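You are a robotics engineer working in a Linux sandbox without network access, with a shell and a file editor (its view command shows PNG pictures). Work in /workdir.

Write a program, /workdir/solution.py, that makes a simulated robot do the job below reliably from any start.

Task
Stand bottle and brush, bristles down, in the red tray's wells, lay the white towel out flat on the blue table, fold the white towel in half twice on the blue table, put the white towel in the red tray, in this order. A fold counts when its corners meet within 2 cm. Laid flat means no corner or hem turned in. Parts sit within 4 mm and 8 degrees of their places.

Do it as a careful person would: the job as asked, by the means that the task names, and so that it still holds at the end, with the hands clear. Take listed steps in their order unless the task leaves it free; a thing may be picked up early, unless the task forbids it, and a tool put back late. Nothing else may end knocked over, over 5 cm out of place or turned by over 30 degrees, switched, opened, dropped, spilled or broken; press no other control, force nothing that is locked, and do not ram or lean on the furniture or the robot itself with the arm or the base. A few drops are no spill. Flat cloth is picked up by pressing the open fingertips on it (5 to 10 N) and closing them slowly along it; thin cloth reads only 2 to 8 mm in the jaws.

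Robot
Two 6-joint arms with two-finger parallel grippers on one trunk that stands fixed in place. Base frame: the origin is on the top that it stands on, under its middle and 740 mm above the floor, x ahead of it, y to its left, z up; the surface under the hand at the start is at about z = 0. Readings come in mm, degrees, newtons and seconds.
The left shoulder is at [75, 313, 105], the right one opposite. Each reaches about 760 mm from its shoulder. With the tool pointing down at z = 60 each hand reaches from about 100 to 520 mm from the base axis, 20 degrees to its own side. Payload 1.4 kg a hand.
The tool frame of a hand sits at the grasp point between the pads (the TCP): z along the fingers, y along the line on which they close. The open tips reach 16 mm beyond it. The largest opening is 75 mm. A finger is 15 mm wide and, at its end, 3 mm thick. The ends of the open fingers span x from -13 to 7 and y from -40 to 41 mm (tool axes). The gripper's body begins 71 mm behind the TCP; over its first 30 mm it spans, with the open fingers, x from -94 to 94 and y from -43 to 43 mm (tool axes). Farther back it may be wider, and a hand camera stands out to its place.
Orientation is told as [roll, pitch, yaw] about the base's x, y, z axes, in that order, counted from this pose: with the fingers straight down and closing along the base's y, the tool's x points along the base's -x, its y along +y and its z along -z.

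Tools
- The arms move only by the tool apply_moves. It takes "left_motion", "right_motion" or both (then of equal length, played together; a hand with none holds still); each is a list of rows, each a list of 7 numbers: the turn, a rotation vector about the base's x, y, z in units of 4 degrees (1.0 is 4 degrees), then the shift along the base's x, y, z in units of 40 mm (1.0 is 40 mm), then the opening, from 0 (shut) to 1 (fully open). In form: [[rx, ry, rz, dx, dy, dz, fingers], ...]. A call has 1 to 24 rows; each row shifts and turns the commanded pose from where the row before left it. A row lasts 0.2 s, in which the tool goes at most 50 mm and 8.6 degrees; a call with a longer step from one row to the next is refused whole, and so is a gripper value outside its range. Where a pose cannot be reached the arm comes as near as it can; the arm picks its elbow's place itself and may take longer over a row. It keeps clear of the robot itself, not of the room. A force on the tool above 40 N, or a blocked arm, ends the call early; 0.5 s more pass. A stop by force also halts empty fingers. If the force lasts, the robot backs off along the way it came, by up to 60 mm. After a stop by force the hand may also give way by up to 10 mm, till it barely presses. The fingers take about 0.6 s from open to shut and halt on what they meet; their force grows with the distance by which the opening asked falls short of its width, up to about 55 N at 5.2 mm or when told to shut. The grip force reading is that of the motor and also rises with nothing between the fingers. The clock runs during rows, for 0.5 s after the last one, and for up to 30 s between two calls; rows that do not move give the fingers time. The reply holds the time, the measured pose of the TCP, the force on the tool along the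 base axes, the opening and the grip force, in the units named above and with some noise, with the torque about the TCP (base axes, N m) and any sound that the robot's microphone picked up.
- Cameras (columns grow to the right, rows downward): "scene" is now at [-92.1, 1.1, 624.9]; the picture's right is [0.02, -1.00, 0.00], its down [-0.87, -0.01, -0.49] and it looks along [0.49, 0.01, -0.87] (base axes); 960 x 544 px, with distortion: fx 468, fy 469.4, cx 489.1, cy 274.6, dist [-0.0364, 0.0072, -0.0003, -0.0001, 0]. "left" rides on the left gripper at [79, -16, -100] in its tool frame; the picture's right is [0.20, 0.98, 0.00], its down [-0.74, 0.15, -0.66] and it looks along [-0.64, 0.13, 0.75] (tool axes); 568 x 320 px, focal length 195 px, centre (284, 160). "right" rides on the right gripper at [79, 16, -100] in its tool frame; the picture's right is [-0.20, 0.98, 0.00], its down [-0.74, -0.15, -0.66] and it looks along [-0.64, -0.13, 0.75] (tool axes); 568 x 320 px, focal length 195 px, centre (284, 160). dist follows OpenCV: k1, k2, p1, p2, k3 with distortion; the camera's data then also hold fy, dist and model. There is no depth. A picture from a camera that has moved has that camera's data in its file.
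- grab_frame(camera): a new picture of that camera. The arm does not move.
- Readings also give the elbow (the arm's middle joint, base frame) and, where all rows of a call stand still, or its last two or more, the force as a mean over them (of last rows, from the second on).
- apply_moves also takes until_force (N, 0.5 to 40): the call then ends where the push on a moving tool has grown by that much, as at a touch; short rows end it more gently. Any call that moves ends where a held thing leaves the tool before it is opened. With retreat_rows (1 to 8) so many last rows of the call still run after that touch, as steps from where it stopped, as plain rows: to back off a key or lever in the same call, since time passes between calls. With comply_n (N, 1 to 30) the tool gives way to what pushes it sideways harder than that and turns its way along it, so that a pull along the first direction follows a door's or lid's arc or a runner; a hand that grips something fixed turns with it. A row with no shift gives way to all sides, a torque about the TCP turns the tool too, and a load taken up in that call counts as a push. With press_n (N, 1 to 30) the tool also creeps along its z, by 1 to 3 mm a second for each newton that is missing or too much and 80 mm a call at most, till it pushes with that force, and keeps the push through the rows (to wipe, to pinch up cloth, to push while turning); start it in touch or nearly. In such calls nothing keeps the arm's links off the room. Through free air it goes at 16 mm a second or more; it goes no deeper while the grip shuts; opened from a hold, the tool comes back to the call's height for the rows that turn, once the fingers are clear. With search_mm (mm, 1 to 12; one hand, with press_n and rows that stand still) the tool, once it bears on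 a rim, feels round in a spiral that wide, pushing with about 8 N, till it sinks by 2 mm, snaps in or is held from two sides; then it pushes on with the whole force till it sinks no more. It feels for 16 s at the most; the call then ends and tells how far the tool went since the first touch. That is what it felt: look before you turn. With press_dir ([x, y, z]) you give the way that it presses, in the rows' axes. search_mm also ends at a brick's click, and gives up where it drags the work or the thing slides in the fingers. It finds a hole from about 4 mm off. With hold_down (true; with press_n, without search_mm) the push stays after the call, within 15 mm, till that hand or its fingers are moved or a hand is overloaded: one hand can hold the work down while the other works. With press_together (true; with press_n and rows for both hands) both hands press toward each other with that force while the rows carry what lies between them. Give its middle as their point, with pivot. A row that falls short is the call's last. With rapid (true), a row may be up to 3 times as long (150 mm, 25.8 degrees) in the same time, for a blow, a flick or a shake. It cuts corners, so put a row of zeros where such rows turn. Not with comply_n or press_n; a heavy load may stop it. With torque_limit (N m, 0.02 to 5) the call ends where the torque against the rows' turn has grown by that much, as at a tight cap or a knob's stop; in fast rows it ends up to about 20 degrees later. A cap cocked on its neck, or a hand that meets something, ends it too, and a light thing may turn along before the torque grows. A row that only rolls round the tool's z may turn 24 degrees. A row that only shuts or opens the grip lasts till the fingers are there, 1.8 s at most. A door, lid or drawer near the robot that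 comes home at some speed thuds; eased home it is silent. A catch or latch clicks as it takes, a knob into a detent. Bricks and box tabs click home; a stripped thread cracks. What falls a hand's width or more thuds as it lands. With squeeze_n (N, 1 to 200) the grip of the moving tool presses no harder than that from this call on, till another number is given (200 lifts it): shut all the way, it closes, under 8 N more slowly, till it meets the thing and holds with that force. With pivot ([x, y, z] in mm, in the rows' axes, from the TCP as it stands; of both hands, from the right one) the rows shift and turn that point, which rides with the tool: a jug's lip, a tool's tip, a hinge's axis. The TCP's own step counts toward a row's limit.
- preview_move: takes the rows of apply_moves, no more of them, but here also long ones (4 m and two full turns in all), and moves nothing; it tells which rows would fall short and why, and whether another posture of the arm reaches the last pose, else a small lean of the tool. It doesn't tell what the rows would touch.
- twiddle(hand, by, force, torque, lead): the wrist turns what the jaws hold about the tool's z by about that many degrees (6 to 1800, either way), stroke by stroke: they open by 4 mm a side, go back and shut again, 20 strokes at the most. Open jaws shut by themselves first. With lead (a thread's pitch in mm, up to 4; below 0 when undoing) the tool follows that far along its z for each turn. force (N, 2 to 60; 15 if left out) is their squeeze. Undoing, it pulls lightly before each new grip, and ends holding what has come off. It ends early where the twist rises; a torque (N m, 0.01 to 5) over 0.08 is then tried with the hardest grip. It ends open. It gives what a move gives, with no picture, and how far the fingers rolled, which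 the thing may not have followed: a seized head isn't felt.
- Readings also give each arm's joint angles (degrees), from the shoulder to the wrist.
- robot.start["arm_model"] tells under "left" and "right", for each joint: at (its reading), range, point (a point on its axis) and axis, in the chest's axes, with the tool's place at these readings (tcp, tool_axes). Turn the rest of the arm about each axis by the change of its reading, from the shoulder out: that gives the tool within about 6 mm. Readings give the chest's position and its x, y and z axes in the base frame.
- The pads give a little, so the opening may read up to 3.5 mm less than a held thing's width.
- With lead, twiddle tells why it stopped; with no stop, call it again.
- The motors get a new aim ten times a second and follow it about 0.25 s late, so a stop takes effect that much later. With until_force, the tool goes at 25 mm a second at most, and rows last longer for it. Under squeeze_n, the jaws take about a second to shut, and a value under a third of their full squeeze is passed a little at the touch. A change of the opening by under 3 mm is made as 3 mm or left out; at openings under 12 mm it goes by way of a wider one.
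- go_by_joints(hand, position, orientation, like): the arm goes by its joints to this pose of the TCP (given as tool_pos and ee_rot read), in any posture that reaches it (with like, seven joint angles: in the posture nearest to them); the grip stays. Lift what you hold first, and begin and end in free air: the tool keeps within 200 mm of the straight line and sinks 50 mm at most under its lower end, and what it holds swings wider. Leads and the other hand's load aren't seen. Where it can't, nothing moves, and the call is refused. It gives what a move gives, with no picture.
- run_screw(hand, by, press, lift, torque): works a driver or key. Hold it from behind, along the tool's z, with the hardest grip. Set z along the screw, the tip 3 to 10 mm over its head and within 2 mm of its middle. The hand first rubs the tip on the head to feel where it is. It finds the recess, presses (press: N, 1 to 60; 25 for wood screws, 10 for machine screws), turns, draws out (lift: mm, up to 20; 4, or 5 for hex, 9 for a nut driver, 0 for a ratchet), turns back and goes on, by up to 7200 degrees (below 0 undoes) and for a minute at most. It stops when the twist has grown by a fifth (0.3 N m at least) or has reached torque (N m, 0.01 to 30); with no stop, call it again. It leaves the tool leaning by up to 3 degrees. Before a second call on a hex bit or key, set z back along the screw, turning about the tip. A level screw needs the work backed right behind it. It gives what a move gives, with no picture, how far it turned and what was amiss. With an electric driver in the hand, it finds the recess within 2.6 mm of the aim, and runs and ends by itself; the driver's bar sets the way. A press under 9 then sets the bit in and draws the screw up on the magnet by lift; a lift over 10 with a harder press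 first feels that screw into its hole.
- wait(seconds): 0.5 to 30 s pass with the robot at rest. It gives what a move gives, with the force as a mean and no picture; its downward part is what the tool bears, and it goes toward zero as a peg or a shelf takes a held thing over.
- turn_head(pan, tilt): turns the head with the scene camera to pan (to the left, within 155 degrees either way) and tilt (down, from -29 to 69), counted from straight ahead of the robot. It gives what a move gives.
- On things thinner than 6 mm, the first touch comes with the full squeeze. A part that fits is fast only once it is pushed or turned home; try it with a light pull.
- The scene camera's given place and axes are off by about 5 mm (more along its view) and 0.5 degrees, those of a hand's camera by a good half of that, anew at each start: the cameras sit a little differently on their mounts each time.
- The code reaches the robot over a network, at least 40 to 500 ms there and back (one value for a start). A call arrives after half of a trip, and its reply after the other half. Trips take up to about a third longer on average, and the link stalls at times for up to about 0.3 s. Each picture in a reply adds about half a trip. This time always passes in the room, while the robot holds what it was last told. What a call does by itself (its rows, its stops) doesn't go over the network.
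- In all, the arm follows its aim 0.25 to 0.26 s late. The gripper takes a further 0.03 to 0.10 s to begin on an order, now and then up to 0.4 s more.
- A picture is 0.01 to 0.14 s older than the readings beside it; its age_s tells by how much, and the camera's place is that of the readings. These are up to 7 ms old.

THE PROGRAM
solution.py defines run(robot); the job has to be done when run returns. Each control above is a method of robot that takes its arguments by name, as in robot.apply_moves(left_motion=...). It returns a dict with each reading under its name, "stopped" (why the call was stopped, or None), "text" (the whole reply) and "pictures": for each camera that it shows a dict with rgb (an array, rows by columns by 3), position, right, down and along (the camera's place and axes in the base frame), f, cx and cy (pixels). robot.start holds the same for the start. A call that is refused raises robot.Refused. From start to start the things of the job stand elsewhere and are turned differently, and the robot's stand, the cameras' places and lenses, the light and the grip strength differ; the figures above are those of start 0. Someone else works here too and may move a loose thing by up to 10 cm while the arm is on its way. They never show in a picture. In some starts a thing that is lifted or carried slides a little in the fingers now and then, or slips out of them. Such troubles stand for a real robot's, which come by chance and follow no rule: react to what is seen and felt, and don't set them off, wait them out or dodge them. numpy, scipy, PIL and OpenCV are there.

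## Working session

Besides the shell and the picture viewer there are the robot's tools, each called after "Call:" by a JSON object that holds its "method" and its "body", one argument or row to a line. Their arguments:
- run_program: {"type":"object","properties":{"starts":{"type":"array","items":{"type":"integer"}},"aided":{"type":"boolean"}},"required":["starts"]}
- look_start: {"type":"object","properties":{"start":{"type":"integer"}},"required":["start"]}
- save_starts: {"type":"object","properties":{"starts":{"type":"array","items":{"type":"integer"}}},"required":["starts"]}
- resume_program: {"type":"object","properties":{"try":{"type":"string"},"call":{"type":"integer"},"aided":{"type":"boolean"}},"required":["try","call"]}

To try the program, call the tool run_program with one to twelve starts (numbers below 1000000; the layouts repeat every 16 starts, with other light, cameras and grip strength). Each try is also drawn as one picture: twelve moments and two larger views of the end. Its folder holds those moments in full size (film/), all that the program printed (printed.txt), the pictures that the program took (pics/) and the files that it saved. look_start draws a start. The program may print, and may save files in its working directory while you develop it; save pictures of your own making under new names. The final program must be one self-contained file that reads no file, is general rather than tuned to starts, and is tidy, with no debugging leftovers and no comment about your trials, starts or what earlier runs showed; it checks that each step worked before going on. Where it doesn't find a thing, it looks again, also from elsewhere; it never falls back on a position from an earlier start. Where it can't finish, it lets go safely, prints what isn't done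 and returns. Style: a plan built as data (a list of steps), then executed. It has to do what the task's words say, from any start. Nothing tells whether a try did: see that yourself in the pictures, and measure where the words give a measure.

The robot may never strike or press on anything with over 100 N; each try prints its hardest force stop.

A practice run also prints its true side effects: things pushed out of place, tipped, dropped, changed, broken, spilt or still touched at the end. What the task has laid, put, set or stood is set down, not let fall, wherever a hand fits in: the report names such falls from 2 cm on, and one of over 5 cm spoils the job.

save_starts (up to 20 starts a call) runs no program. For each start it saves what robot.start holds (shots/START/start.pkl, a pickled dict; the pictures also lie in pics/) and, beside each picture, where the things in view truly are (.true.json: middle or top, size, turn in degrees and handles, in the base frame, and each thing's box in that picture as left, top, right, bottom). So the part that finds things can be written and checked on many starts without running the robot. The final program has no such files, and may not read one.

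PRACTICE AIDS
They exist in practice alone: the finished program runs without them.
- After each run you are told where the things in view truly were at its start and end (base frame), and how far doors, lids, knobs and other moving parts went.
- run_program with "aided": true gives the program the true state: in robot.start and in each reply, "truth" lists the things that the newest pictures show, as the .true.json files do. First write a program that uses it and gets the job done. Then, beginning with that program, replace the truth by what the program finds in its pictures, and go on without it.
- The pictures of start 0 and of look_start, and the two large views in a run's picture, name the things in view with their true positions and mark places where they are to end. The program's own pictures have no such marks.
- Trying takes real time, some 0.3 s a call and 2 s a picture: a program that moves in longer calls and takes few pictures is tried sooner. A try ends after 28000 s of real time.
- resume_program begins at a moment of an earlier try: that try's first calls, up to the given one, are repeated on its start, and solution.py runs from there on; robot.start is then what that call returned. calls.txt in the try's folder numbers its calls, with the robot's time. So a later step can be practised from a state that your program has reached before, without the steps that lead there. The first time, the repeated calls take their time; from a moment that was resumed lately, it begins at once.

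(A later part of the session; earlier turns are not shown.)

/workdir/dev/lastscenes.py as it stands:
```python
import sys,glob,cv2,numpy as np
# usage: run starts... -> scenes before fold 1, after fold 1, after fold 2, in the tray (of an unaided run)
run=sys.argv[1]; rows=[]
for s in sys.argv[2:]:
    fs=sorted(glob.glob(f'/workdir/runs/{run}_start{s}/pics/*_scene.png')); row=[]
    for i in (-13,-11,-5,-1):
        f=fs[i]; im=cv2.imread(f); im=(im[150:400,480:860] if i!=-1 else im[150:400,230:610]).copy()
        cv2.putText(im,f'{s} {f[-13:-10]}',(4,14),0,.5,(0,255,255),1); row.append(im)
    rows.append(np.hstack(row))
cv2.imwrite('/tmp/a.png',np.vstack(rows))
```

Call:
{"method": "run_program", "body": {
  "starts": [212,213,214,215,216,217,218,219,220,221,222,223]
}}

```text
start 212: the program ran to its end; ended at 468 s after 297 calls; force stops 0; side effects: none; picture: runs/072_start212/film.png
truly, at the start (base frame, mm): green spotter bottle middle [413.0, 335.0, 62.0], turned -110.0 degrees; tamping brush middle [459.0, 2.0, 53.0], turned 8.0 degrees; white towel middle [270.0, -149.0, 9.0], its own corners [[302.0, -236.0, 9.0], [442.0, 22.0, 19.0], [127.0, -39.0, 3.0], [149.0, -328.0, 3.0]], 67% lying open; blue table top [265.0, 10.0, 0.0], turned -90.0 degrees; red tray top [265.0, 168.0, 4.0], turned 90.0 degrees; red tray middle [265.0, 200.0, 18.0], turned 90.0 degrees; red carpet disc middle [291.0, -570.0, 24.0], turned 90.0 degrees; blue carpet disc middle [237.0, -570.0, 24.0], turned 90.0 degrees; disc stand middle [210.0, -570.0, 9.0], turned 90.0 degrees; green carpet disc middle [183.0, -570.0, 24.0], turned 90.0 degrees; clear press plate middle [255.0, 830.0, 20.0], turned 90.0 degrees; clear press plate middle [165.0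, 830.0, 20.0], turned 90.0 degrees; plate board middle [165.0, 830.0, 9.0], turned 90.0 degrees; collecting vial middle [300.0, -665.0, 28.0], turned 90.0 degrees; yellow carpet disc middle [129.0, -570.0, 24.0], turned 90.0 degrees; collecting vial middle [248.0, -665.0, 28.0], turned 90.0 degrees
truly, at the end (base frame, mm): green spotter bottle middle [221.0, 331.0, 66.0], turned -71.0 degrees; tamping brush middle [311.0, 332.0, 57.0], turned 90.0 degrees; white towel middle [256.0, 181.0, 17.0], its own corners [[333.0, 81.0, 8.0], [326.0, 80.0, 13.0], [321.0, 77.0, 19.0], [321.0, 79.0, 24.0]], 26% lying open; blue table top [265.0, 10.0, 0.0], turned -90.0 degrees; red tray top [265.0, 168.0, 4.0], turned 90.0 degrees; white extractor lid middle [65.0, -745.0, 21.0], turned 90.0 degrees; leaflet middle [-109.0, -870.0, 133.0], turned 90.0 degrees; collecting vial middle [144.0, -665.0, 28.0], turned 90.0 degrees; collecting vial middle [196.0, -665.0, 28.0], turned 90.0 degrees; yellow carpet disc middle [129.0, -570.0, 24.0], turned 90.0 degrees; residue extractor middle [222.0, -860.0, 46.0], turned 90.0 degrees; collecting vial middle [248.0, -665.0, 28.0], turned 90.0 degrees; green carpet disc middle [183.0, -570.0, 24.0], turned 90.0 degrees; disc stand middle [210.0, -570.0, 9.0], turned 90.0 degrees; blue carpet disc middle [237.0, -570.0, 24.0], turned 90.0 degrees; collecting vial middle [300.0, -665.0, 28.0], turned 90.0 degrees

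start 213: the program ran to its end; ended at 464 s after 261 calls; force stops 0; side effects: none; picture: runs/072_start213/film.png
truly, at the start (base frame, mm): green spotter bottle middle [493.0, -15.0, 62.0], turned -85.0 degrees; tamping brush middle [527.0, 221.0, 53.0], turned -32.0 degrees; white towel middle [319.0, -284.0, 9.0], its own corners [[321.0, -377.0, 9.0], [538.0, -178.0, 18.0], [219.0, -135.0, 3.0], [147.0, -416.0, 3.0]], 67% lying open; blue table top [265.0, -40.0, 0.0], turned -90.0 degrees; red tray top [265.0, 118.0, 4.0], turned 90.0 degrees; red tray middle [265.0, 150.0, 18.0], turned 90.0 degrees; red carpet disc middle [291.0, -620.0, 24.0], turned 90.0 degrees; blue carpet disc middle [237.0, -620.0, 24.0], turned 90.0 degrees; disc stand middle [210.0, -620.0, 9.0], turned 90.0 degrees; green carpet disc middle [183.0, -620.0, 24.0], turned 90.0 degrees; yellow carpet disc middle [129.0, -620.0, 24.0], turned 90.0 degrees; collecting vial middle [300.0, -715.0, 28.0], turned 90.0 degrees
truly, at the end (base frame, mm): green spotter bottle middle [220.0, 281.0, 66.0], turned -110.0 degrees; tamping brush middle [310.0, 281.0, 57.0], turned -90.0 degrees; white towel middle [258.0, 119.0, 16.0], its own corners [[327.0, 14.0, 12.0], [329.0, 16.0, 7.0], [329.0, 22.0, 29.0], [322.0, 12.0, 18.0]], 28% lying open; blue table top [265.0, -40.0, 0.0], turned -90.0 degrees; red tray top [265.0, 118.0, 4.0], turned 90.0 degrees; white extractor lid middle [65.0, -795.0, 21.0], turned 90.0 degrees; collecting vial middle [144.0, -715.0, 28.0], turned 90.0 degrees; clear press plate middle [75.0, 780.0, 20.0], turned 90.0 degrees; leaflet middle [-109.0, -920.0, 133.0], turned 90.0 degrees; collecting vial middle [196.0, -715.0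, 28.0], turned 90.0 degrees; yellow carpet disc middle [129.0, -620.0, 24.0], turned 90.0 degrees; plate board middle [165.0, 780.0, 9.0], turned 90.0 degrees; green carpet disc middle [183.0, -620.0, 24.0], turned 90.0 degrees; collecting vial middle [248.0, -715.0, 28.0], turned 90.0 degrees; residue extractor middle [222.0, -910.0, 46.0], turned 90.0 degrees; disc stand middle [210.0, -620.0, 9.0], turned 90.0 degrees

start 214: the program ran to its end; ended at 419 s after 255 calls; force stops 0; side effects: none; picture: runs/072_start214/film.png
truly, at the start (base frame, mm): green spotter bottle middle [431.0, 157.0, 62.0], turned 112.0 degrees; tamping brush middle [498.0, 232.0, 53.0], turned -131.0 degrees; white towel middle [336.0, -199.0, 9.0], its own corners [[324.0, -291.0, 9.0], [569.0, -129.0, 18.0], [260.0, -36.0, 3.0], [146.0, -302.0, 3.0]], 67% lying open; blue table top [265.0, 10.0, 0.0], turned -90.0 degrees; red tray top [265.0, 168.0, 4.0], turned 90.0 degrees; red tray middle [265.0, 200.0, 18.0], turned 90.0 degrees; red carpet disc middle [291.0, -570.0, 24.0], turned 90.0 degrees; blue carpet disc middle [237.0, -570.0, 24.0], turned 90.0 degrees; disc stand middle [210.0, -570.0, 9.0], turned 90.0 degrees; green carpet disc middle [183.0, -570.0, 24.0], turned 90.0 degrees; collecting vial middle [300.0, -665.0, 28.0], turned 90.0 degrees; yellow carpet disc middle [129.0, -570.0, 24.0], turned 90.0 degrees; collecting vial middle [248.0, -665.0, 28.0], turned 90.0 degrees; collecting vial middle [196.0, -665.0, 28.0], turned 90.0 degrees
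truly, at the end (base frame, mm): green spotter bottle middle [221.0, 331.0, 66.0], turned 91.0 degrees; tamping brush middle [311.0, 332.0, 57.0], turned -90.0 degrees; white towel middle [267.0, 174.0, 16.0], its own corners [[335.0, 67.0, 11.0], [338.0, 78.0, 7.0], [329.0, 71.0, 26.0], [336.0, 70.0, 17.0]], 26% lying open; blue table top [265.0, 10.0, 0.0], turned -90.0 degrees; red tray top [265.0, 168.0, 4.0], turned 90.0 degrees; white extractor lid middle [65.0, -745.0, 21.0], turned 90.0 degrees; leaflet middle [-109.0, -870.0, 133.0], turned 90.0 degrees; collecting vial middle [144.0, -665.0, 28.0], turned 90.0 degrees; collecting vial middle [196.0, -665.0, 28.0], turned 90.0 degrees; residue extractor middle [222.0, -860.0, 46.0], turned 90.0 degrees; yellow carpet disc middle [129.0, -570.0, 24.0], turned 90.0 degrees; plate board middle [165.0, 830.0, 9.0], turned 90.0 degrees; collecting vial middle [248.0, -665.0, 28.0], turned 90.0 degrees; green carpet disc middle [183.0, -570.0, 24.0], turned 90.0 degrees; disc stand middle [210.0, -570.0, 9.0], turned 90.0 degrees; blue carpet disc middle [237.0, -570.0, 24.0], turned 90.0 degrees

start 215: the program ran to its end; ended at 418 s after 257 calls; force stops 0; side effects: none; picture: runs/072_start215/film.png
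truly, at the start (base frame, mm): green spotter bottle middle [450.0, 3.0, 62.0], turned 151.0 degrees; tamping brush middle [516.0, 230.0, 53.0], turned -33.0 degrees; white towel middle [265.0, -324.0, 9.0], its own corners [[280.0, -415.0, 9.0], [468.0, -189.0, 18.0], [146.0, -188.0, 3.0], [112.0, -476.0, 3.0]], 67% lying open; blue table top [265.0, -90.0, 0.0], turned -90.0 degrees; red tray top [265.0, 68.0, 4.0], turned 90.0 degrees; red tray middle [265.0, 100.0, 18.0], turned 90.0 degrees; red carpet disc middle [291.0, -670.0, 24.0], turned 90.0 degrees; blue carpet disc middle [237.0, -670.0, 24.0], turned 90.0 degrees; disc stand middle [210.0, -670.0, 9.0], turned 90.0 degrees; green carpet disc middle [183.0, -670.0, 24.0], turned 90.0 degrees
truly, at the end (base frame, mm): green spotter bottle middle [221.0, 231.0, 66.0], turned 110.0 degrees; tamping brush middle [310.0, 231.0, 57.0], turned -89.0 degrees; white towel middle [259.0, 75.0, 17.0], its own corners [[329.0, -26.0, 12.0], [329.0, -25.0, 7.0], [334.0, -16.0, 27.0], [333.0, -27.0, 18.0]], 28% lying open; blue table top [265.0, -90.0, 0.0], turned -90.0 degrees; red tray top [265.0, 68.0, 4.0], turned 90.0 degrees; clear press plate middle [75.0, 730.0, 20.0], turned 90.0 degrees; white extractor lid middle [65.0, -845.0, 21.0], turned 90.0 degrees; collecting vial middle [144.0, -765.0, 28.0], turned 90.0 degrees; yellow carpet disc middle [129.0, -670.0, 24.0], turned 90.0 degrees; plate board middle [165.0, 730.0, 9.0], turned 90.0 degrees; collecting vial middle [196.0, -765.0, 28.0], turned 90.0 degrees; leaflet middle [-109.0, -970.0, 133.0], turned 90.0 degrees; green carpet disc middle [183.0, -670.0, 24.0], turned 90.0 degrees; clear press plate middle [255.0, 730.0, 20.0], turned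 90.0 degrees; collecting vial middle [248.0, -765.0, 28.0], turned 90.0 degrees; disc stand middle [210.0, -670.0, 9.0], turned 90.0 degrees

start 216: the program ran to its end; ended at 597 s after 405 calls; force stops 0; side effects: none; picture: runs/072_start216/film.png
truly, at the start (base frame, mm): green spotter bottle middle [464.0, 70.0, 62.0], turned -161.0 degrees; tamping brush middle [482.0, 248.0, 53.0], turned 1.0 degrees; white towel middle [281.0, -312.0, 9.0], its own corners [[329.0, -391.0, 9.0], [418.0, -111.0, 18.0], [119.0, -232.0, 3.0], [197.0, -511.0, 3.0]], 66% lying open; blue table top [265.0, -90.0, 0.0], turned -90.0 degrees; red tray top [265.0, 68.0, 4.0], turned 90.0 degrees; red tray middle [265.0, 100.0, 18.0], turned 90.0 degrees; red carpet disc middle [291.0, -670.0, 24.0], turned 90.0 degrees; blue carpet disc middle [237.0, -670.0, 24.0], turned 90.0 degrees; disc stand middle [210.0, -670.0, 9.0], turned 90.0 degrees; green carpet disc middle [183.0, -670.0, 24.0], turned 90.0 degrees
truly, at the end (base frame, mm): green spotter bottle middle [220.0, 230.0, 66.0], turned -120.0 degrees; tamping brush middle [311.0, 231.0, 57.0], turned -89.0 degrees; white towel middle [267.0, 78.0, 17.0], its own corners [[348.0, -10.0, 7.0], [339.0, -17.0, 12.0], [338.0, -28.0, 16.0], [340.0, -21.0, 24.0]], 27% lying open; blue table top [265.0, -90.0, 0.0], turned -90.0 degrees; red tray top [265.0, 67.0, 4.0], turned 90.0 degrees; clear press plate middle [75.0, 730.0, 20.0], turned 90.0 degrees; collecting vial middle [144.0, -765.0, 28.0], turned 90.0 degrees; white extractor lid middle [65.0, -845.0, 21.0], turned 90.0 degrees; yellow carpet disc middle [129.0, -670.0, 24.0], turned 90.0 degrees; collecting vial middle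 [196.0, -765.0, 28.0], turned 90.0 degrees; plate board middle [165.0, 730.0, 9.0], turned 90.0 degrees; green carpet disc middle [183.0, -670.0, 24.0], turned 90.0 degrees; disc stand middle [210.0, -670.0, 9.0], turned 90.0 degrees; collecting vial middle [248.0, -765.0, 28.0], turned 90.0 degrees; leaflet middle [-109.0, -970.0, 133.0], turned 90.0 degrees; blue carpet disc middle [237.0, -670.0, 24.0], turned 90.0 degrees
fold the towel in half: a hand was stopped while it carried the towel

start 217: the program ran to its end; ended at 391 s after 239 calls; force stops 0; side effects: none; picture: runs/072_start217/film.png
truly, at the start (base frame, mm): green spotter bottle middle [423.0, 122.0, 62.0], turned -107.0 degrees; tamping brush middle [537.0, 190.0, 53.0], turned 138.0 degrees; white towel middle [300.0, -242.0, 9.0], its own corners [[330.0, -330.0, 9.0], [477.0, -75.0, 18.0], [160.0, -129.0, 3.0], [175.0, -418.0, 3.0]], 66% lying open; blue table top [265.0, 10.0, 0.0], turned -90.0 degrees; red tray top [265.0, 168.0, 4.0], turned 90.0 degrees; red tray middle [265.0, 200.0, 18.0], turned 90.0 degrees; red carpet disc middle [291.0, -570.0, 24.0], turned 90.0 degrees; blue carpet disc middle [237.0, -570.0, 24.0], turned 90.0 degrees; disc stand middle [210.0, -570.0, 9.0], turned 90.0 degrees; green carpet disc middle [183.0, -570.0, 24.0], turned 90.0 degrees; collecting vial middle [300.0, -665.0, 28.0], turned 90.0 degrees; yellow carpet disc middle [129.0, -570.0, 24.0], turned 90.0 degrees; collecting vial middle [248.0, -665.0, 28.0], turned 90.0 degrees; collecting vial middle [196.0, -665.0, 28.0], turned 90.0 degrees
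truly, at the end (base frame, mm): green spotter bottle middle [220.0, 332.0, 66.0], turned -124.0 degrees; tamping brush middle [311.0, 332.0, 57.0], turned 90.0 degrees; white towel middle [271.0, 172.0, 16.0], its own corners [[336.0, 64.0, 13.0], [337.0, 71.0, 7.0], [339.0, 73.0, 24.0], [335.0, 65.0, 18.0]], 26% lying open; blue table top [265.0, 10.0, 0.0], turned -90.0 degrees; red tray top [265.0, 168.0, 4.0], turned 90.0 degrees; white extractor lid middle [65.0, -745.0, 21.0], turned 90.0 degrees; leaflet middle [-109.0, -870.0, 133.0], turned 90.0 degrees; collecting vial middle [144.0, -665.0, 28.0], turned 90.0 degrees; collecting vial middle [196.0, -665.0, 28.0], turned 90.0 degrees; clear press plate middle [75.0, 830.0, 20.0], turned 90.0 degrees; yellow carpet disc middle [129.0, -570.0, 24.0], turned 90.0 degrees; residue extractor middle [222.0, -860.0, 46.0], turned 90.0 degrees; collecting vial middle [248.0, -665.0, 28.0], turned 90.0 degrees; green carpet disc middle [183.0, -570.0, 24.0], turned 90.0 degrees; plate board middle [165.0, 830.0, 9.0], turned 90.0 degrees; disc stand middle [210.0, -570.0, 9.0], turned 90.0 degrees

start 218: the program ran to its end; ended at 380 s after 251 calls; force stops 0; side effects: none; picture: runs/072_start218/film.png
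truly, at the start (base frame, mm): green spotter bottle middle [436.0, 232.0, 62.0], turned 79.0 degrees; tamping brush middle [416.0, 381.0, 53.0], turned 150.0 degrees; white towel middle [277.0, -216.0, 9.0], its own corners [[331.0, -292.0, 9.0], [397.0, -5.0, 18.0], [109.0, -149.0, 3.0], [209.0, -421.0, 3.0]], 67% lying open; blue table top [265.0, 10.0, 0.0], turned -90.0 degrees; red tray top [265.0, 168.0, 4.0], turned 90.0 degrees; red tray middle [265.0, 200.0, 18.0], turned 90.0 degrees; red carpet disc middle [291.0, -570.0, 24.0], turned 90.0 degrees; blue carpet disc middle [237.0, -570.0, 24.0], turned 90.0 degrees; clear press plate middle [255.0, 830.0, 20.0], turned 90.0 degrees; disc stand middle [210.0, -570.0, 9.0], turned 90.0 degrees; clear press plate middle [165.0, 830.0, 20.0], turned 90.0 degrees; plate board middle [165.0, 830.0, 9.0], turned 90.0 degrees; green carpet disc middle [183.0, -570.0, 24.0], turned 90.0 degrees; clear press plate middle [75.0, 830.0, 20.0], turned 90.0 degrees; collecting vial middle [300.0, -665.0, 28.0], turned 90.0 degrees; yellow carpet disc middle [129.0, -570.0, 24.0], turned 90.0 degrees
truly, at the end (base frame, mm): green spotter bottle middle [221.0, 332.0, 66.0], turned 44.0 degrees; tamping brush middle [311.0, 331.0, 57.0], turned 90.0 degrees; white towel middle [266.0, 184.0, 16.0], its own corners [[335.0, 88.0, 12.0], [340.0, 93.0, 7.0], [350.0, 90.0, 26.0], [345.0, 89.0, 16.0]], 28% lying open; blue table top [265.0, 10.0, 0.0], turned -90.0 degrees; red tray top [265.0, 168.0, 4.0], turned 90.0 degrees; white extractor lid middle [65.0, -745.0, 21.0], turned 90.0 degrees; collecting vial middle [144.0, -665.0, 28.0], turned 90.0 degrees; leaflet middle [-109.0, -870.0, 133.0], turned 90.0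 degrees; collecting vial middle [196.0, -665.0, 28.0], turned 90.0 degrees; residue extractor middle [222.0, -860.0, 46.0], turned 90.0 degrees; yellow carpet disc middle [129.0, -570.0, 24.0], turned 90.0 degrees; collecting vial middle [248.0, -665.0, 28.0], turned 90.0 degrees; green carpet disc middle [183.0, -570.0, 24.0], turned 90.0 degrees; plate board middle [165.0, 830.0, 9.0], turned 90.0 degrees; disc stand middle [210.0, -570.0, 9.0], turned 90.0 degrees; blue carpet disc middle [237.0, -570.0, 24.0], turned 90.0 degrees

start 219: the program ran to its end; ended at 522 s after 280 calls; force stops 0; side effects: none; picture: runs/072_start219/film.png
truly, at the start (base frame, mm): green spotter bottle middle [423.0, 241.0, 62.0], turned -60.0 degrees; tamping brush middle [512.0, 304.0, 53.0], turned 76.0 degrees; white towel middle [294.0, -281.0, 9.0], its own corners [[349.0, -356.0, 9.0], [411.0, -68.0, 18.0], [125.0, -217.0, 3.0], [230.0, -487.0, 3.0]], 67% lying open; blue table top [265.0, -40.0, 0.0], turned -90.0 degrees; red tray top [265.0, 118.0, 4.0], turned 90.0 degrees; red tray middle [265.0, 150.0, 18.0], turned 90.0 degrees; red carpet disc middle [291.0, -620.0, 24.0], turned 90.0 degrees; blue carpet disc middle [237.0, -620.0, 24.0], turned 90.0 degrees; disc stand middle [210.0, -620.0, 9.0], turned 90.0 degrees; green carpet disc middle [183.0, -620.0, 24.0], turned 90.0 degrees; yellow carpet disc middle [129.0, -620.0, 24.0], turned 90.0 degrees; collecting vial middle [300.0, -715.0, 28.0], turned 90.0 degrees
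truly, at the end (base frame, mm): green spotter bottle middle [221.0, 281.0, 66.0], turned -23.0 degrees; tamping brush middle [310.0, 281.0, 57.0], turned 89.0 degrees; white towel middle [260.0, 126.0, 17.0], its own corners [[339.0, 39.0, 7.0], [327.0, 30.0, 12.0], [332.0, 20.0, 15.0], [330.0, 23.0, 22.0]], 27% lying open; blue table top [265.0, -40.0, 0.0], turned -90.0 degrees; red tray top [265.0, 118.0, 4.0], turned 90.0 degrees; white extractor lid middle [65.0, -795.0, 21.0], turned 90.0 degrees; collecting vial middle [144.0, -715.0, 28.0], turned 90.0 degrees; leaflet middle [-109.0, -920.0, 133.0], turned 90.0 degrees; yellow carpet disc middle [129.0, -620.0, 24.0], turned 90.0 degrees; collecting vial middle [196.0, -715.0, 28.0], turned 90.0 degrees; plate board middle [165.0, 780.0, 9.0], turned 90.0 degrees; green carpet disc middle [183.0, -620.0, 24.0], turned 90.0 degrees; collecting vial middle [248.0, -715.0, 28.0], turned 90.0 degrees; clear press plate middle [255.0, 780.0, 20.0], turned 90.0 degrees; residue extractor middle [222.0, -910.0, 46.0], turned 90.0 degrees; disc stand middle [210.0, -620.0, 9.0], turned 90.0 degrees

start 220: the program ran to its end; ended at 390 s after 249 calls; force stops 0; side effects: none; picture: runs/072_start220/film.png
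truly, at the start (base frame, mm): green spotter bottle middle [416.0, 241.0, 62.0], turned -156.0 degrees; tamping brush middle [432.0, 111.0, 53.0], turned -105.0 degrees; white towel middle [322.0, -236.0, 9.0], its own corners [[321.0, -329.0, 9.0], [544.0, -138.0, 18.0], [227.0, -83.0, 3.0], [146.0, -362.0, 3.0]], 67% lying open; blue table top [265.0, 10.0, 0.0], turned -90.0 degrees; red tray top [265.0, 168.0, 4.0], turned 90.0 degrees; red tray middle [265.0, 200.0, 18.0], turned 90.0 degrees; red carpet disc middle [291.0, -570.0, 24.0], turned 90.0 degrees; blue carpet disc middle [237.0, -570.0, 24.0], turned 90.0 degrees; disc stand middle [210.0, -570.0, 9.0], turned 90.0 degrees; green carpet disc middle [183.0, -570.0, 24.0], turned 90.0 degrees; collecting vial middle [300.0, -665.0, 28.0], turned 90.0 degrees; yellow carpet disc middle [129.0, -570.0, 24.0], turned 90.0 degrees; collecting vial middle [248.0, -665.0, 28.0], turned 90.0 degrees; collecting vial middle [196.0, -665.0, 28.0], turned 90.0 degrees
truly, at the end (base frame, mm): green spotter bottle middle [221.0, 331.0, 66.0], turned 167.0 degrees; tamping brush middle [311.0, 331.0, 57.0], turned -90.0 degrees; white towel middle [263.0, 177.0, 17.0], its own corners [[343.0, 79.0, 11.0], [346.0, 91.0, 7.0], [337.0, 85.0, 27.0], [341.0, 83.0, 17.0]], 27% lying open; blue table top [265.0, 10.0, 0.0], turned -90.0 degrees; red tray top [265.0, 168.0, 4.0], turned 90.0 degrees; white extractor lid middle [65.0, -745.0, 21.0], turned 90.0 degrees; leaflet middle [-109.0, -870.0, 133.0], turned 90.0 degrees; collecting vial middle [144.0, -665.0, 28.0], turned 90.0 degrees; clear press plate middle [75.0, 830.0, 20.0], turned 90.0 degrees; collecting vial middle [196.0, -665.0, 28.0], turned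 90.0 degrees; residue extractor middle [222.0, -860.0, 46.0], turned 90.0 degrees; yellow carpet disc middle [129.0, -570.0, 24.0], turned 90.0 degrees; plate board middle [165.0, 830.0, 9.0], turned 90.0 degrees; collecting vial middle [248.0, -665.0, 28.0], turned 90.0 degrees; green carpet disc middle [183.0, -570.0, 24.0], turned 90.0 degrees; disc stand middle [210.0, -570.0, 9.0], turned 90.0 degrees

start 221: the program ran to its end; ended at 369 s after 266 calls; force stops 0; side effects: none; picture: runs/072_start221/film.png
truly, at the start (base frame, mm): green spotter bottle middle [494.0, 352.0, 62.0], turned -1.0 degrees; tamping brush middle [427.0, 180.0, 53.0], turned 75.0 degrees; white towel middle [329.0, -194.0, 9.0], its own corners [[340.0, -286.0, 9.0], [536.0, -66.0, 18.0], [214.0, -54.0, 3.0], [171.0, -341.0, 3.0]], 67% lying open; blue table top [265.0, 10.0, 0.0], turned -90.0 degrees; red tray top [265.0, 168.0, 4.0], turned 90.0 degrees; red tray middle [265.0, 200.0, 18.0], turned 90.0 degrees; red carpet disc middle [291.0, -570.0, 24.0], turned 90.0 degrees; blue carpet disc middle [237.0, -570.0, 24.0], turned 90.0 degrees; disc stand middle [210.0, -570.0, 9.0], turned 90.0 degrees; clear press plate middle [255.0, 830.0, 20.0], turned 90.0 degrees; green carpet disc middle [183.0, -570.0, 24.0], turned 90.0 degrees; clear press plate middle [165.0, 830.0, 20.0], turned 90.0 degrees; plate board middle [165.0, 830.0, 9.0], turned 90.0 degrees; collecting vial middle [300.0, -665.0, 28.0], turned 90.0 degrees; yellow carpet disc middle [129.0, -570.0, 24.0], turned 90.0 degrees; collecting vial middle [248.0, -665.0, 28.0], turned 90.0 degrees
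truly, at the end (base frame, mm): green spotter bottle middle [219.0, 331.0, 66.0], turned 35.0 degrees; tamping brush middle [311.0, 331.0, 57.0], turned 90.0 degrees; white towel middle [254.0, 173.0, 16.0], its own corners [[337.0, 78.0, 13.0], [336.0, 86.0, 7.0], [337.0, 89.0, 25.0], [343.0, 92.0, 18.0]], 27% lying open; blue table top [265.0, 10.0, 0.0], turned -90.0 degrees; red tray top [265.0, 168.0, 4.0], turned 90.0 degrees; white extractor lid middle [65.0, -745.0, 21.0], turned 90.0 degrees; leaflet middle [-109.0, -870.0, 133.0], turned 90.0 degrees; collecting vial middle [144.0, -665.0, 28.0], turned 90.0 degrees; collecting vial middle [196.0, -665.0, 28.0], turned 90.0 degrees; residue extractor middle [222.0, -860.0, 46.0], turned 90.0 degrees; yellow carpet disc middle [129.0, -570.0, 24.0], turned 90.0 degrees; collecting vial middle [248.0, -665.0, 28.0], turned 90.0 degrees; green carpet disc middle [183.0, -570.0, 24.0], turned 90.0 degrees; disc stand middle [210.0, -570.0, 9.0], turned 90.0 degrees; blue carpet disc middle [237.0, -570.0, 24.0], turned 90.0 degrees; collecting vial middle [300.0, -665.0, 28.0], turned 90.0 degrees

start 222: the program ran to its end; ended at 485 s after 282 calls; force stops 0; side effects: none; picture: runs/072_start222/film.png
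truly, at the start (base frame, mm): green spotter bottle middle [414.0, 442.0, 62.0], turned -119.0 degrees; tamping brush middle [508.0, 315.0, 53.0], turned 20.0 degrees; white towel middle [238.0, -129.0, 9.0], its own corners [[279.0, -212.0, 9.0], [391.0, 60.0, 18.0], [83.0, -36.0, 3.0], [138.0, -321.0, 3.0]], 67% lying open; blue table top [265.0, 60.0, 0.0], turned -90.0 degrees; red tray top [265.0, 218.0, 4.0], turned 90.0 degrees; red carpet disc middle [291.0, -520.0, 24.0], turned 90.0 degrees; red tray middle [265.0, 250.0, 18.0], turned 90.0 degrees; blue carpet disc middle [237.0, -520.0, 24.0], turned 90.0 degrees; disc stand middle [210.0, -520.0, 9.0], turned 90.0 degrees; green carpet disc middle [183.0, -520.0, 24.0], turned 90.0 degrees; collecting vial middle [300.0, -615.0, 28.0], turned 90.0 degrees; yellow carpet disc middle [129.0, -520.0, 24.0], turned 90.0 degrees; collecting vial middle [248.0, -615.0, 28.0], turned 90.0 degrees; clear press plate middle [165.0, 880.0, 20.0], turned 90.0 degrees; clear press plate middle [255.0, 880.0, 20.0], turned 90.0 degrees; plate board middle [165.0, 880.0, 9.0], turned 90.0 degrees
truly, at the end (base frame, mm): green spotter bottle middle [220.0, 381.0, 66.0], turned -149.0 degrees; tamping brush middle [311.0, 382.0, 57.0], turned 90.0 degrees; white towel middle [257.0, 228.0, 17.0], its own corners [[326.0, 123.0, 12.0], [327.0, 131.0, 7.0], [332.0, 133.0, 24.0], [332.0, 132.0, 18.0]], 26% lying open; blue table top [265.0, 60.0, 0.0], turned -90.0 degrees; red tray top [265.0, 218.0, 4.0], turned 90.0 degrees; leaflet middle [-109.0, -820.0, 133.0], turned 90.0 degrees; white extractor lid middle [65.0, -695.0, 21.0], turned 90.0 degrees; residue extractor middle [222.0, -810.0, 46.0], turned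 90.0 degrees; collecting vial middle [196.0, -615.0, 28.0], turned 90.0 degrees; yellow carpet disc middle [129.0, -520.0, 24.0], turned 90.0 degrees; collecting vial middle [248.0, -615.0, 28.0], turned 90.0 degrees; green carpet disc middle [183.0, -520.0, 24.0], turned 90.0 degrees; collecting vial middle [300.0, -615.0, 28.0], turned 90.0 degrees; disc stand middle [210.0, -520.0, 9.0], turned 90.0 degrees; blue carpet disc middle [237.0, -520.0, 24.0], turned 90.0 degrees; red carpet disc middle [291.0, -520.0, 24.0], turned 90.0 degrees

start 223: the program ran to its end; ended at 454 s after 280 calls; force stops 0; side effects: none; picture: runs/072_start223/film.png
truly, at the start (base frame, mm): green spotter bottle middle [537.0, 229.0, 62.0], turned -44.0 degrees; tamping brush middle [499.0, 307.0, 53.0], turned 177.0 degrees; white towel middle [246.0, -147.0, 9.0], its own corners [[295.0, -226.0, 9.0], [380.0, 56.0, 18.0], [83.0, -69.0, 3.0], [165.0, -348.0, 3.0]], 67% lying open; blue table top [265.0, 110.0, 0.0], turned -90.0 degrees; red tray top [265.0, 268.0, 4.0], turned 90.0 degrees; red tray middle [265.0, 300.0, 18.0], turned 90.0 degrees; red carpet disc middle [291.0, -470.0, 24.0], turned 90.0 degrees; disc stand middle [210.0, -470.0, 9.0], turned 90.0 degrees; green carpet disc middle [183.0, -470.0, 24.0], turned 90.0 degrees; collecting vial middle [300.0, -565.0, 28.0], turned 90.0 degrees; collecting vial middle [248.0, -565.0, 28.0], turned 90.0 degrees; yellow carpet disc middle [129.0, -470.0, 24.0], turned 90.0 degrees; collecting vial middle [196.0, -565.0, 28.0], turned 90.0 degrees; collecting vial middle [144.0, -565.0, 28.0], turned 90.0 degrees
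truly, at the end (base frame, mm): green spotter bottle middle [221.0, 432.0, 66.0], turned -52.0 degrees; tamping brush middle [310.0, 431.0, 57.0], turned -90.0 degrees; white towel middle [253.0, 279.0, 16.0], its own corners [[317.0, 167.0, 14.0], [328.0, 177.0, 8.0], [333.0, 194.0, 26.0], [329.0, 194.0, 18.0]], 27% lying open; blue table top [265.0, 110.0, 0.0], turned -90.0 degrees; red tray top [265.0, 268.0, 4.0], turned 90.0 degrees; leaflet middle [-109.0, -770.0, 133.0], turned 90.0 degrees; white extractor lid middle [65.0, -645.0, 21.0], turned 90.0 degrees; residue extractor middle [222.0, -760.0, 46.0], turned 90.0 degrees; collecting vial middle [144.0, -565.0, 28.0], turned 90.0 degrees; collecting vial middle [196.0, -565.0, 28.0], turned 90.0 degrees; collecting vial middle [248.0, -565.0, 28.0], turned 90.0 degrees; yellow carpet disc middle [129.0, -470.0, 24.0], turned 90.0 degrees; green carpet disc middle [183.0, -470.0, 24.0], turned 90.0 degrees; collecting vial middle [300.0, -565.0, 28.0], turned 90.0 degrees; disc stand middle [210.0, -470.0, 9.0], turned 90.0 degrees; blue carpet disc middle [237.0, -470.0, 24.0], turned 90.0 degrees
put the towel in the tray: the towel is not in the fingers
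```

```bash
cd /workdir; for s in 216 219 223; do echo $s; ls runs/072_start$s/pics | grep png | tr '\n' ' '; echo; cat runs/072_start$s/printed.txt; done; python3 dev/lastscenes.py 072 216 219 223
```

```text
216
000_left.png 000_right.png 000_scene.png 004_scene.png 007_left.png 014_left.png 020_left.png 027_left.png 034_left.png 039_left.png 046_left.png 052_left.png 059_left.png 073_scene.png 074_scene.png 077_left.png 082_left.png 088_left.png 093_left.png 100_left.png 106_left.png 114_left.png 131_scene.png 132_scene.png 137_scene.png 138_right.png 151_scene.png 156_left.png 179_scene.png 180_scene.png 185_scene.png 186_left.png 206_scene.png 207_left.png 222_right.png 240_scene.png 241_scene.png 246_scene.png 247_left.png 262_right.png 284_scene.png 285_scene.png 286_scene.png 290_scene.png 304_scene.png 305_scene.png 310_scene.png 311_left.png 325_right.png 340_left.png 341_right.png 347_left.png 348_right.png 355_left.png 356_right.png 367_scene.png 368_scene.png 373_scene.png 386_scene.png 387_scene.png 389_right.png 394_right.png 396_right.png 398_scene.png 399_right.png 417_scene.png 418_scene.png 422_scene.png 437_scene.png 439_scene.png 444_scene.png 
fold the towel in half: a hand was stopped while it carried the towel
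219
000_left.png 000_right.png 000_scene.png 004_scene.png 007_left.png 010_left.png 017_left.png 022_left.png 030_left.png 033_left.png 044_scene.png 045_scene.png 048_left.png 055_left.png 062_left.png 067_left.png 074_left.png 077_left.png 092_scene.png 093_scene.png 098_scene.png 099_right.png 112_scene.png 117_left.png 138_scene.png 139_scene.png 145_scene.png 146_left.png 158_right.png 178_scene.png 179_scene.png 183_scene.png 184_left.png 195_right.png 210_left.png 211_right.png 217_left.png 218_right.png 223_left.png 224_right.png 236_scene.png 237_scene.png 242_scene.png 255_scene.png 256_scene.png 259_right.png 264_right.png 268_right.png 270_scene.png 271_right.png 290_scene.png 291_scene.png 295_scene.png 312_scene.png 314_scene.png 319_scene.png 
223
000_left.png 000_right.png 000_scene.png 004_scene.png 007_left.png 014_left.png 020_left.png 025_left.png 033_left.png 039_left.png 049_scene.png 050_scene.png 052_left.png 059_left.png 066_left.png 071_left.png 078_left.png 080_left.png 091_scene.png 092_scene.png 097_scene.png 098_right.png 110_scene.png 113_left.png 133_scene.png 134_scene.png 139_scene.png 150_scene.png 151_scene.png 155_scene.png 156_left.png 171_right.png 185_left.png 186_right.png 192_left.png 193_right.png 199_left.png 200_right.png 213_scene.png 214_scene.png 219_scene.png 231_scene.png 232_scene.png 235_right.png 238_right.png 240_right.png 243_scene.png 244_right.png 263_scene.png 264_scene.png 268_scene.png 286_scene.png 287_scene.png 292_scene.png 309_scene.png 311_scene.png 316_scene.png 
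put the towel in the tray: the towel is not in the fingers
```

View /tmp/a.png

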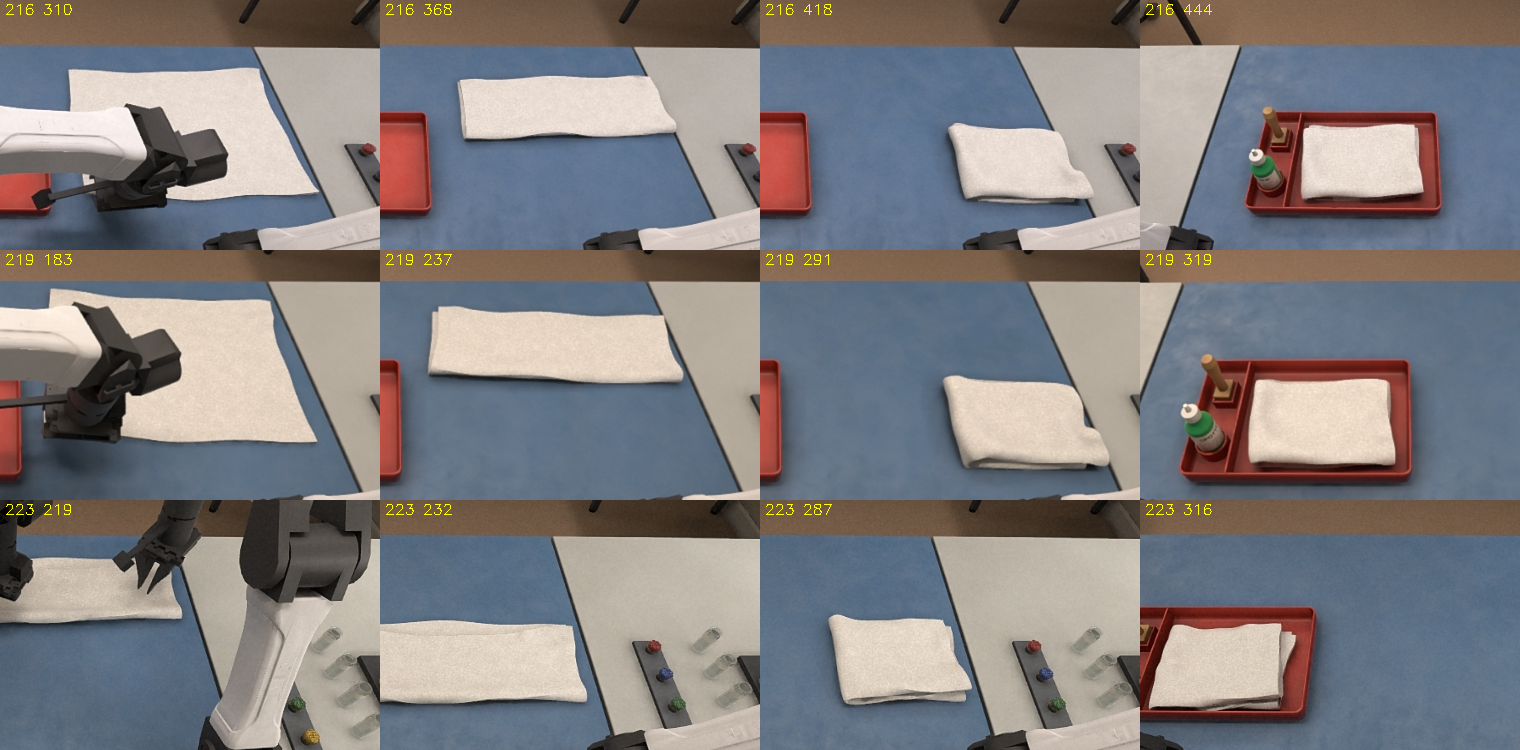

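```bash
cd /workdir; cat > dev/sttrace.py <<'P'
import sys,re,glob,ast,numpy as np
# per call of the stow: shift of the top pair against the bottom pair, and of the bottom corner
for run in sys.argv[1:]:
  for d in sorted(glob.glob(f'/workdir/runs/{run}_start*'),key=lambda d:int(d.split('start')[1])):
    try: notes=open(d+'/notes.txt').read().split('\n'); tr=open(d+'/trace.txt').read().split('\n')
    except FileNotFoundError: continue
    t0=[float(l.split()[0]) for l in notes if 'STEP stow' in l]
    if not t0: continue
    out=[]; base=None
    for l in tr:
        m=re.search(r'(\[\[.*\]\]) top (\S+)',l)
        if not m or float(l.split()[0])<t0[0] or ' L ' not in l: continue
        c=np.array(ast.literal_eval(m.group(1)),float); p=ast.literal_eval(re.search(r'L (\[[^]]*\])',l).group(1)); o=float(re.search(r' o(\S+)',l).group(1))
        rel=((c[2]+c[3]-c[0]-c[1])/2)[:2]; bot=((c[0]+c[1])/2)[:2]
        if base is None: base=rel,bot
        out.append(f"{(rel-base[0])[1]:.0f}" + (f"[b{(bot-base[1])[1]:.0f} d{p[1]-bot[1]:.0f} z{p[2]:.0f} t{float(m.group(2)):.0f} o{o:.0f}]" if (o<20 and out and 'o' not in ''.join(out)) else ''))
    print(run,d.split('start')[1],' '.join(out))
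P
python3 dev/sttrace.py 048 049 051 071
```

```text
051 201 0 0 0 0 0 0 0 0 0 0 0 0[b-3 d198 z30 t42 o0] 0 0 0 0 0 0 0 0 0 0 0 0 0 0 0 0 0 0 0 0 0 0 0 0 0 0 0 0 0 0 0 0 0 0 0 0 0 0 0 0 0 0 0
051 202 0 0 0 0 0 0 0 0 0 0 0[b0 d187 z33 t37 o7] 0 0 -4 -1 -0 -1 -1 -1
051 203 0 0 0 0 0 0 0 0 0 2[b0 d177 z38 t40 o9] 2 2 3 2 2 2 2 2 2
051 207 0 0 0 0 0 0 0 0 0 0 0[b0 d202 z32 t36 o9] 0 1 -2 2 2 2 2 2
071 140 0 0 0 0 0 0 0 0 0 5[b1 d196 z37 t36 o7] 6 6 5 2 8 8 8 7 7 7
071 141 0 0 0 0 0 0 0 0 0 0[b2 d187 z34 t35 o9] 1 1 0 -4 0 4 4 4 4 4
071 142 0 0 0 0 0 0 0 0 0 1[b0 d201 z41 t38 o8] 1 1 -2 2 2 2 2 2 2
071 143 0 0 0 0 0 0 0 0 0 0 0 -0 0[b0 d185 z32 t41 o8] 0 0 1 5 4 4 4 4 4
071 144 0 0 0 0 0 0 0 0 0 0 0 1[b0 d194 z30 t34 o8] 1 0 -2 4 3 4 4 4 4
071 145 0 0 0 1 1 1 1 0 0 1 1 0 0 1[b-10 d184 z41 t37 o9] 1 2 2 5 20 21 21 20 20 20
071 146 0 0 0 0 0 0 0 0 0 0 0[b0 d198 z27 t34 o8] 0 0 -2 0 2 0 0 0 0
071 147 0 0 0 0 0 0 0 0 0 2[b3 d198 z55 t37 o6] 2 0 8 8 8 7 7 7
071 148 0 0 0 0 0 0 0 0 0 0[b0 d193 z36 t38 o9] 0 2 2 6 6 6 6 6 6
071 149 0 0 0 0 0 0 0 0 0 0[b0 d203 z35 t41 o8] 1 0 0 -2 0 4 4 4 4 4
071 150 0 0 0 0 0 0 0 0 0 0[b0 d190 z28 t34 o9] 1 0 -4 -2 0 -0 0 0 0
071 151 0 0 0 0 0 0 0 0 0 2[b1 d187 z34 t36 o8] 2 2 2 -2 0 2 2 2 2 2
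```

```bash
cd /workdir; awk '$1>459' runs/071_start145/trace.txt | cut -c1-220; awk '$1>0' runs/071_start150/trace.txt | tail -20 | cut -c1-220; sed -n 255,300p runs/072_start223/calls.txt
```

```text
 459.9 R [30.1, -756.5, 200.0] [-0.9, -26.5, -92.7] o22.1 rows 20   [[328, -448, 9], [332, -446, 3], [327, -448, 25], [317, -457, 12]] top 37.0
 470.4 L [272.3, -235.6, 62.7] [-63.8, -0.3, -1.0] o54.4 rows 35   [[328, -447, 9], [332, -446, 3], [327, -448, 25], [317, -457, 12]] top 37.0
 471.4 L [271.4, -237.2, 56.4] [-63.9, -0.3, -1.0] o54.4 rows 1   [[328, -448, 9], [332, -446, 3], [327, -448, 25], [317, -457, 12]] top 37.0
 473.5 L [273.1, -240.8, 47.4] [-65.4, -1.2, -1.0] o54.3 rows 4 {'until_force': 12}  [[328, -448, 9], [332, -446, 3], [327, -448, 25], [316, -457, 12]] top 36.0
 475.8 L [274.2, -243.4, 46.3] [-66.6, -1.6, -1.0] o54.2 rows 7 {'press_n': 4, 'press_dir': [0, 0, -1]}  [[328, -448, 9], [332, -447, 3], [327, -448, 25], [316, -457, 12]] top 37.0
 476.8 L [274.0, -243.6, 47.1] [-66.7, -1.6, -1.0] o54.2 rows 1   [[328, -448, 9], [332, -447, 3], [327, -448, 25], [316, -457, 12]] top 37.0
 477.9 L [273.4, -242.3, 46.1] [-66.1, -1.2, -1.0] o54.2 rows 1   [[328, -448, 9], [332, -447, 3], [327, -448, 25], [316, -457, 12]] top 37.0
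 478.9 L [272.7, -240.1, 46.9] [-65.2, -0.7, -0.9] o54.3 rows 1   [[328, -448, 9], [332, -447, 3], [327, -448, 25], [316, -457, 12]] top 36.0
 479.9 L [271.6, -237.5, 47.1] [-64.0, 0.1, -0.8] o54.4 rows 1   [[328, -448, 9], [332, -446, 3], [327, -448, 25], [316, -457, 12]] top 36.0
 480.9 L [269.9, -235.4, 47.3] [-62.9, 0.8, -0.8] o54.4 rows 1   [[328, -448, 9], [332, -446, 3], [327, -448, 25], [316, -457, 12]] top 36.0
 482.4 L [269.9, -255.6, 60.8] [-63.9, 0.0, -1.1] o54.4 rows 3   [[328, -448, 9], [332, -447, 3], [327, -448, 25], [316, -457, 12]] top 41.0
 484.0 L [270.2, -256.9, 54.1] [-63.8, 0.1, -1.1] o54.4 rows 4 {'press_n': 2, 'press_dir': [0, 0, -1]}  [[328, -448, 9], [332, -447, 3], [327, -448, 25], [316, -457, 12]] top 39.0
 485.7 L [271.3, -259.5, 52.4] [-64.7, -0.4, -1.1] o54.4 rows 4 {'press_n': 2, 'press_dir': [0, 0, -1]}  [[327, -449, 9], [332, -448, 3], [326, -450, 25], [316, -459, 12]] top 39.0
 487.3 L [271.0, -272.8, 53.3] [-65.0, -0.4, -1.2] o54.4 rows 4   [[326, -452, 9], [331, -450, 3], [325, -452, 25], [315, -461, 12]] top 44.0
 491.0 L [270.4, -273.0, 41.0] [-64.0, -0.1, -0.8] o9.2 rows 12   [[325, -457, 9], [330, -456, 3], [324, -457, 24], [313, -466, 12]] top 37.0
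 492.0 L [269.9, -272.0, 40.4] [-63.6, 0.2, -0.8] o9.2 rows 1   [[325, -457, 9], [330, -456, 3], [324, -457, 24], [313, -466, 12]] top 35.0
 493.0 L [269.1, -270.9, 44.6] [-62.8, 0.7, -0.8] o9.2 rows 1   [[325, -457, 9], [330, -456, 3], [326, -455, 24], [313, -466, 12]] top 38.0
 494.1 L [269.4, -271.3, 53.3] [-62.9, 0.7, -0.8] o9.2 rows 1   [[325, -457, 9], [330, -456, 3], [326, -454, 24], [313, -466, 12]] top 46.0
 502.1 L [269.4, 114.4, 146.4] [-31.0, -0.7, -0.3] o8.6 rows 32   [[319, -24, 9], [324, -23, 3], [322, -20, 24], [307, -29, 13]] top 146.0 tray [265.0, 200.0]
 505.5 L [266.8, 241.3, 50.4] [-1.8, -0.1, 0.1] o8.2 rows 13   [[316, 71, 14], [319, 58, 7], [323, 84, 27], [304, 73, 20]] top 61.0 tray [265.0, 200.0]
 507.1 L [265.9, 241.0, 45.5] [0.1, 0.0, 0.0] o8.2 rows 1   [[316, 71, 13], [319, 58, 7], [323, 85, 27], [304, 74, 20]] top 57.0 tray [265.0, 200.0]
 508.7 L [265.7, 241.2, 45.5] [0.1, 0.0, 0.0] o8.2 rows 1   [[316, 71, 13], [319, 58, 7], [323, 85, 27], [304, 74, 20]] top 56.0 tray [265.0, 200.0]
 510.0 L [266.3, 245.1, 45.3] [1.3, -0.2, 0.1] o36.2 rows 1   [[316, 71, 13], [319, 58, 7], [323, 85, 27], [304, 73, 19]] top 46.0 tray [265.0, 200.0]
 512.2 L [260.5, 237.4, 128.2] [1.8, 1.5, 0.0] o36.2 rows 7   [[316, 71, 13], [319, 58, 7], [323, 85, 27], [304, 73, 19]] top 45.0 tray [265.0, 200.0]
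 516.8 L [51.6, 645.3, 195.8] [0.7, -13.6, 92.4] o36.2 rows 19   [[316, 71, 13], [319, 58, 7], [323, 85, 27], [304, 73, 19]] top 45.0
 333.6 R [31.3, -757.1, 196.7] [0.0, -25.3, -92.8] o22.1 rows 20   [[327, -434, 8], [329, -428, 3], [325, -432, 22], [327, -436, 14]] top 34.0
 342.9 L [269.7, -201.2, 61.7] [-63.8, 0.0, 0.3] o54.3 rows 35   [[327, -434, 8], [329, -428, 3], [325, -432, 22], [327, -436, 14]] top 34.0
 343.8 L [269.8, -202.1, 54.7] [-63.6, 0.1, 0.4] o54.3 rows 1   [[327, -434, 8], [329, -428, 3], [325, -432, 22], [327, -436, 14]] top 34.0
 344.6 L [268.6, -203.4, 54.9] [-63.7, 0.1, 0.5] o54.3 rows 1   [[327, -434, 8], [329, -428, 3], [325, -432, 22], [327, -436, 14]] top 34.0
 346.3 L [268.7, -205.0, 39.7] [-63.8, 0.0, 0.5] o54.3 rows 4 {'until_force': 12}  [[327, -434, 8], [329, -428, 3], [325, -432, 22], [327, -436, 14]] top 34.0
 348.3 L [270.0, -206.6, 38.8] [-65.1, -0.5, 0.3] o54.0 rows 7 {'press_n': 4, 'press_dir': [0, 0, -1]}  [[327, -434, 8], [329, -428, 3], [325, -432, 22], [327, -436, 14]] top 34.0
 349.2 L [269.8, -206.9, 39.8] [-65.2, -0.5, 0.2] o54.0 rows 1   [[327, -434, 8], [329, -428, 3], [325, -432, 22], [327, -436, 14]] top 34.0
 350.4 L [270.9, -223.6, 40.1] [-64.5, -0.4, 0.7] o54.3 rows 3   [[327, -434, 8], [329, -428, 3], [325, -432, 22], [327, -436, 14]] top 34.0
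 351.9 L [270.7, -224.3, 40.1] [-64.6, -0.3, 0.7] o54.0 rows 4 {'press_n': 2, 'press_dir': [0, 0, -1]}  [[327, -434, 8], [329, -428, 3], [325, -432, 22], [327, -436, 14]] top 34.0
 353.3 L [273.9, -238.1, 40.4] [-64.8, -0.5, 1.0] o54.0 rows 4   [[327, -434, 8], [329, -428, 3], [325, -432, 22], [327, -436, 14]] top 34.0
 361.6 L [268.6, -240.7, 27.5] [-63.5, 0.1, 0.8] o9.0 rows 12   [[328, -433, 8], [330, -428, 3], [326, -430, 22], [327, -436, 14]] top 34.0
 362.4 L [268.2, -240.2, 28.2] [-63.2, 0.3, 0.8] o9.0 rows 1   [[328, -433, 8], [330, -428, 3], [326, -430, 22], [327, -435, 14]] top 35.0
 363.3 L [267.0, -237.6, 34.1] [-62.2, 0.9, 0.8] o9.0 rows 1   [[329, -430, 8], [331, -424, 3], [328, -427, 22], [329, -432, 14]] top 36.0
 370.4 L [272.3, 116.6, 145.3] [-31.1, -1.0, -0.2] o8.7 rows 29   [[338, -22, 6], [341, -14, 3], [338, -25, 17], [338, -26, 11]] top 152.0 tray [265.0, 200.0]
 373.6 L [266.0, 241.0, 50.1] [-1.9, -0.1, -0.1] o8.4 rows 13   [[338, 66, 12], [343, 76, 7], [340, 66, 25], [339, 66, 18]] top 57.0 tray [265.0, 200.0]
 374.9 L [265.5, 248.2, 44.6] [3.4, 0.3, 0.4] o8.4 rows 2   [[338, 71, 13], [343, 79, 7], [340, 72, 26], [339, 72, 18]] top 51.0 tray [265.0, 200.0]
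 375.9 L [265.6, 253.1, 43.8] [6.7, 0.0, 0.1] o8.4 rows 1   [[338, 77, 13], [343, 84, 7], [340, 77, 26], [339, 77, 18]] top 49.0 tray [265.0, 200.0]
 377.4 L [266.3, 261.3, 43.9] [9.6, -0.1, 0.1] o36.4 rows 1   [[338, 76, 13], [343, 84, 7], [340, 77, 26], [339, 77, 18]] top 41.0 tray [265.0, 200.0]
 379.4 L [265.2, 241.3, 130.4] [10.1, 1.0, 0.1] o36.4 rows 7   [[338, 76, 13], [343, 84, 7], [340, 77, 26], [339, 77, 18]] top 40.0 tray [265.0, 200.0]
 383.7 L [49.7, 648.1, 194.5] [0.8, -13.6, 92.2] o36.4 rows 18   [[338, 76, 13], [343, 84, 7], [340, 77, 26], [339, 77, 18]] top 40.0
255 411.4 s apply_moves
256 412.2 s apply_moves
257 412.3 s grab_frame
258 413.9 s apply_moves
259 415.9 s apply_moves
260 416.8 s apply_moves
261 417.6 s apply_moves
262 418.5 s apply_moves
263 419.7 s apply_moves
264 421.1 s apply_moves
265 422.6 s apply_moves
266 424.0 s apply_moves
267 432.3 s apply_moves
268 433.3 s apply_moves
269 434.1 s apply_moves
270 439.6 s apply_moves
271 441.2 s apply_moves
272 444.3 s apply_moves
273 444.4 s grab_frame
274 445.8 s apply_moves
275 445.9 s grab_frame
276 446.9 s apply_moves
277 447.9 s apply_moves
278 449.9 s apply_moves
279 454.2 s apply_moves
280 454.3 s grab_frame
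```

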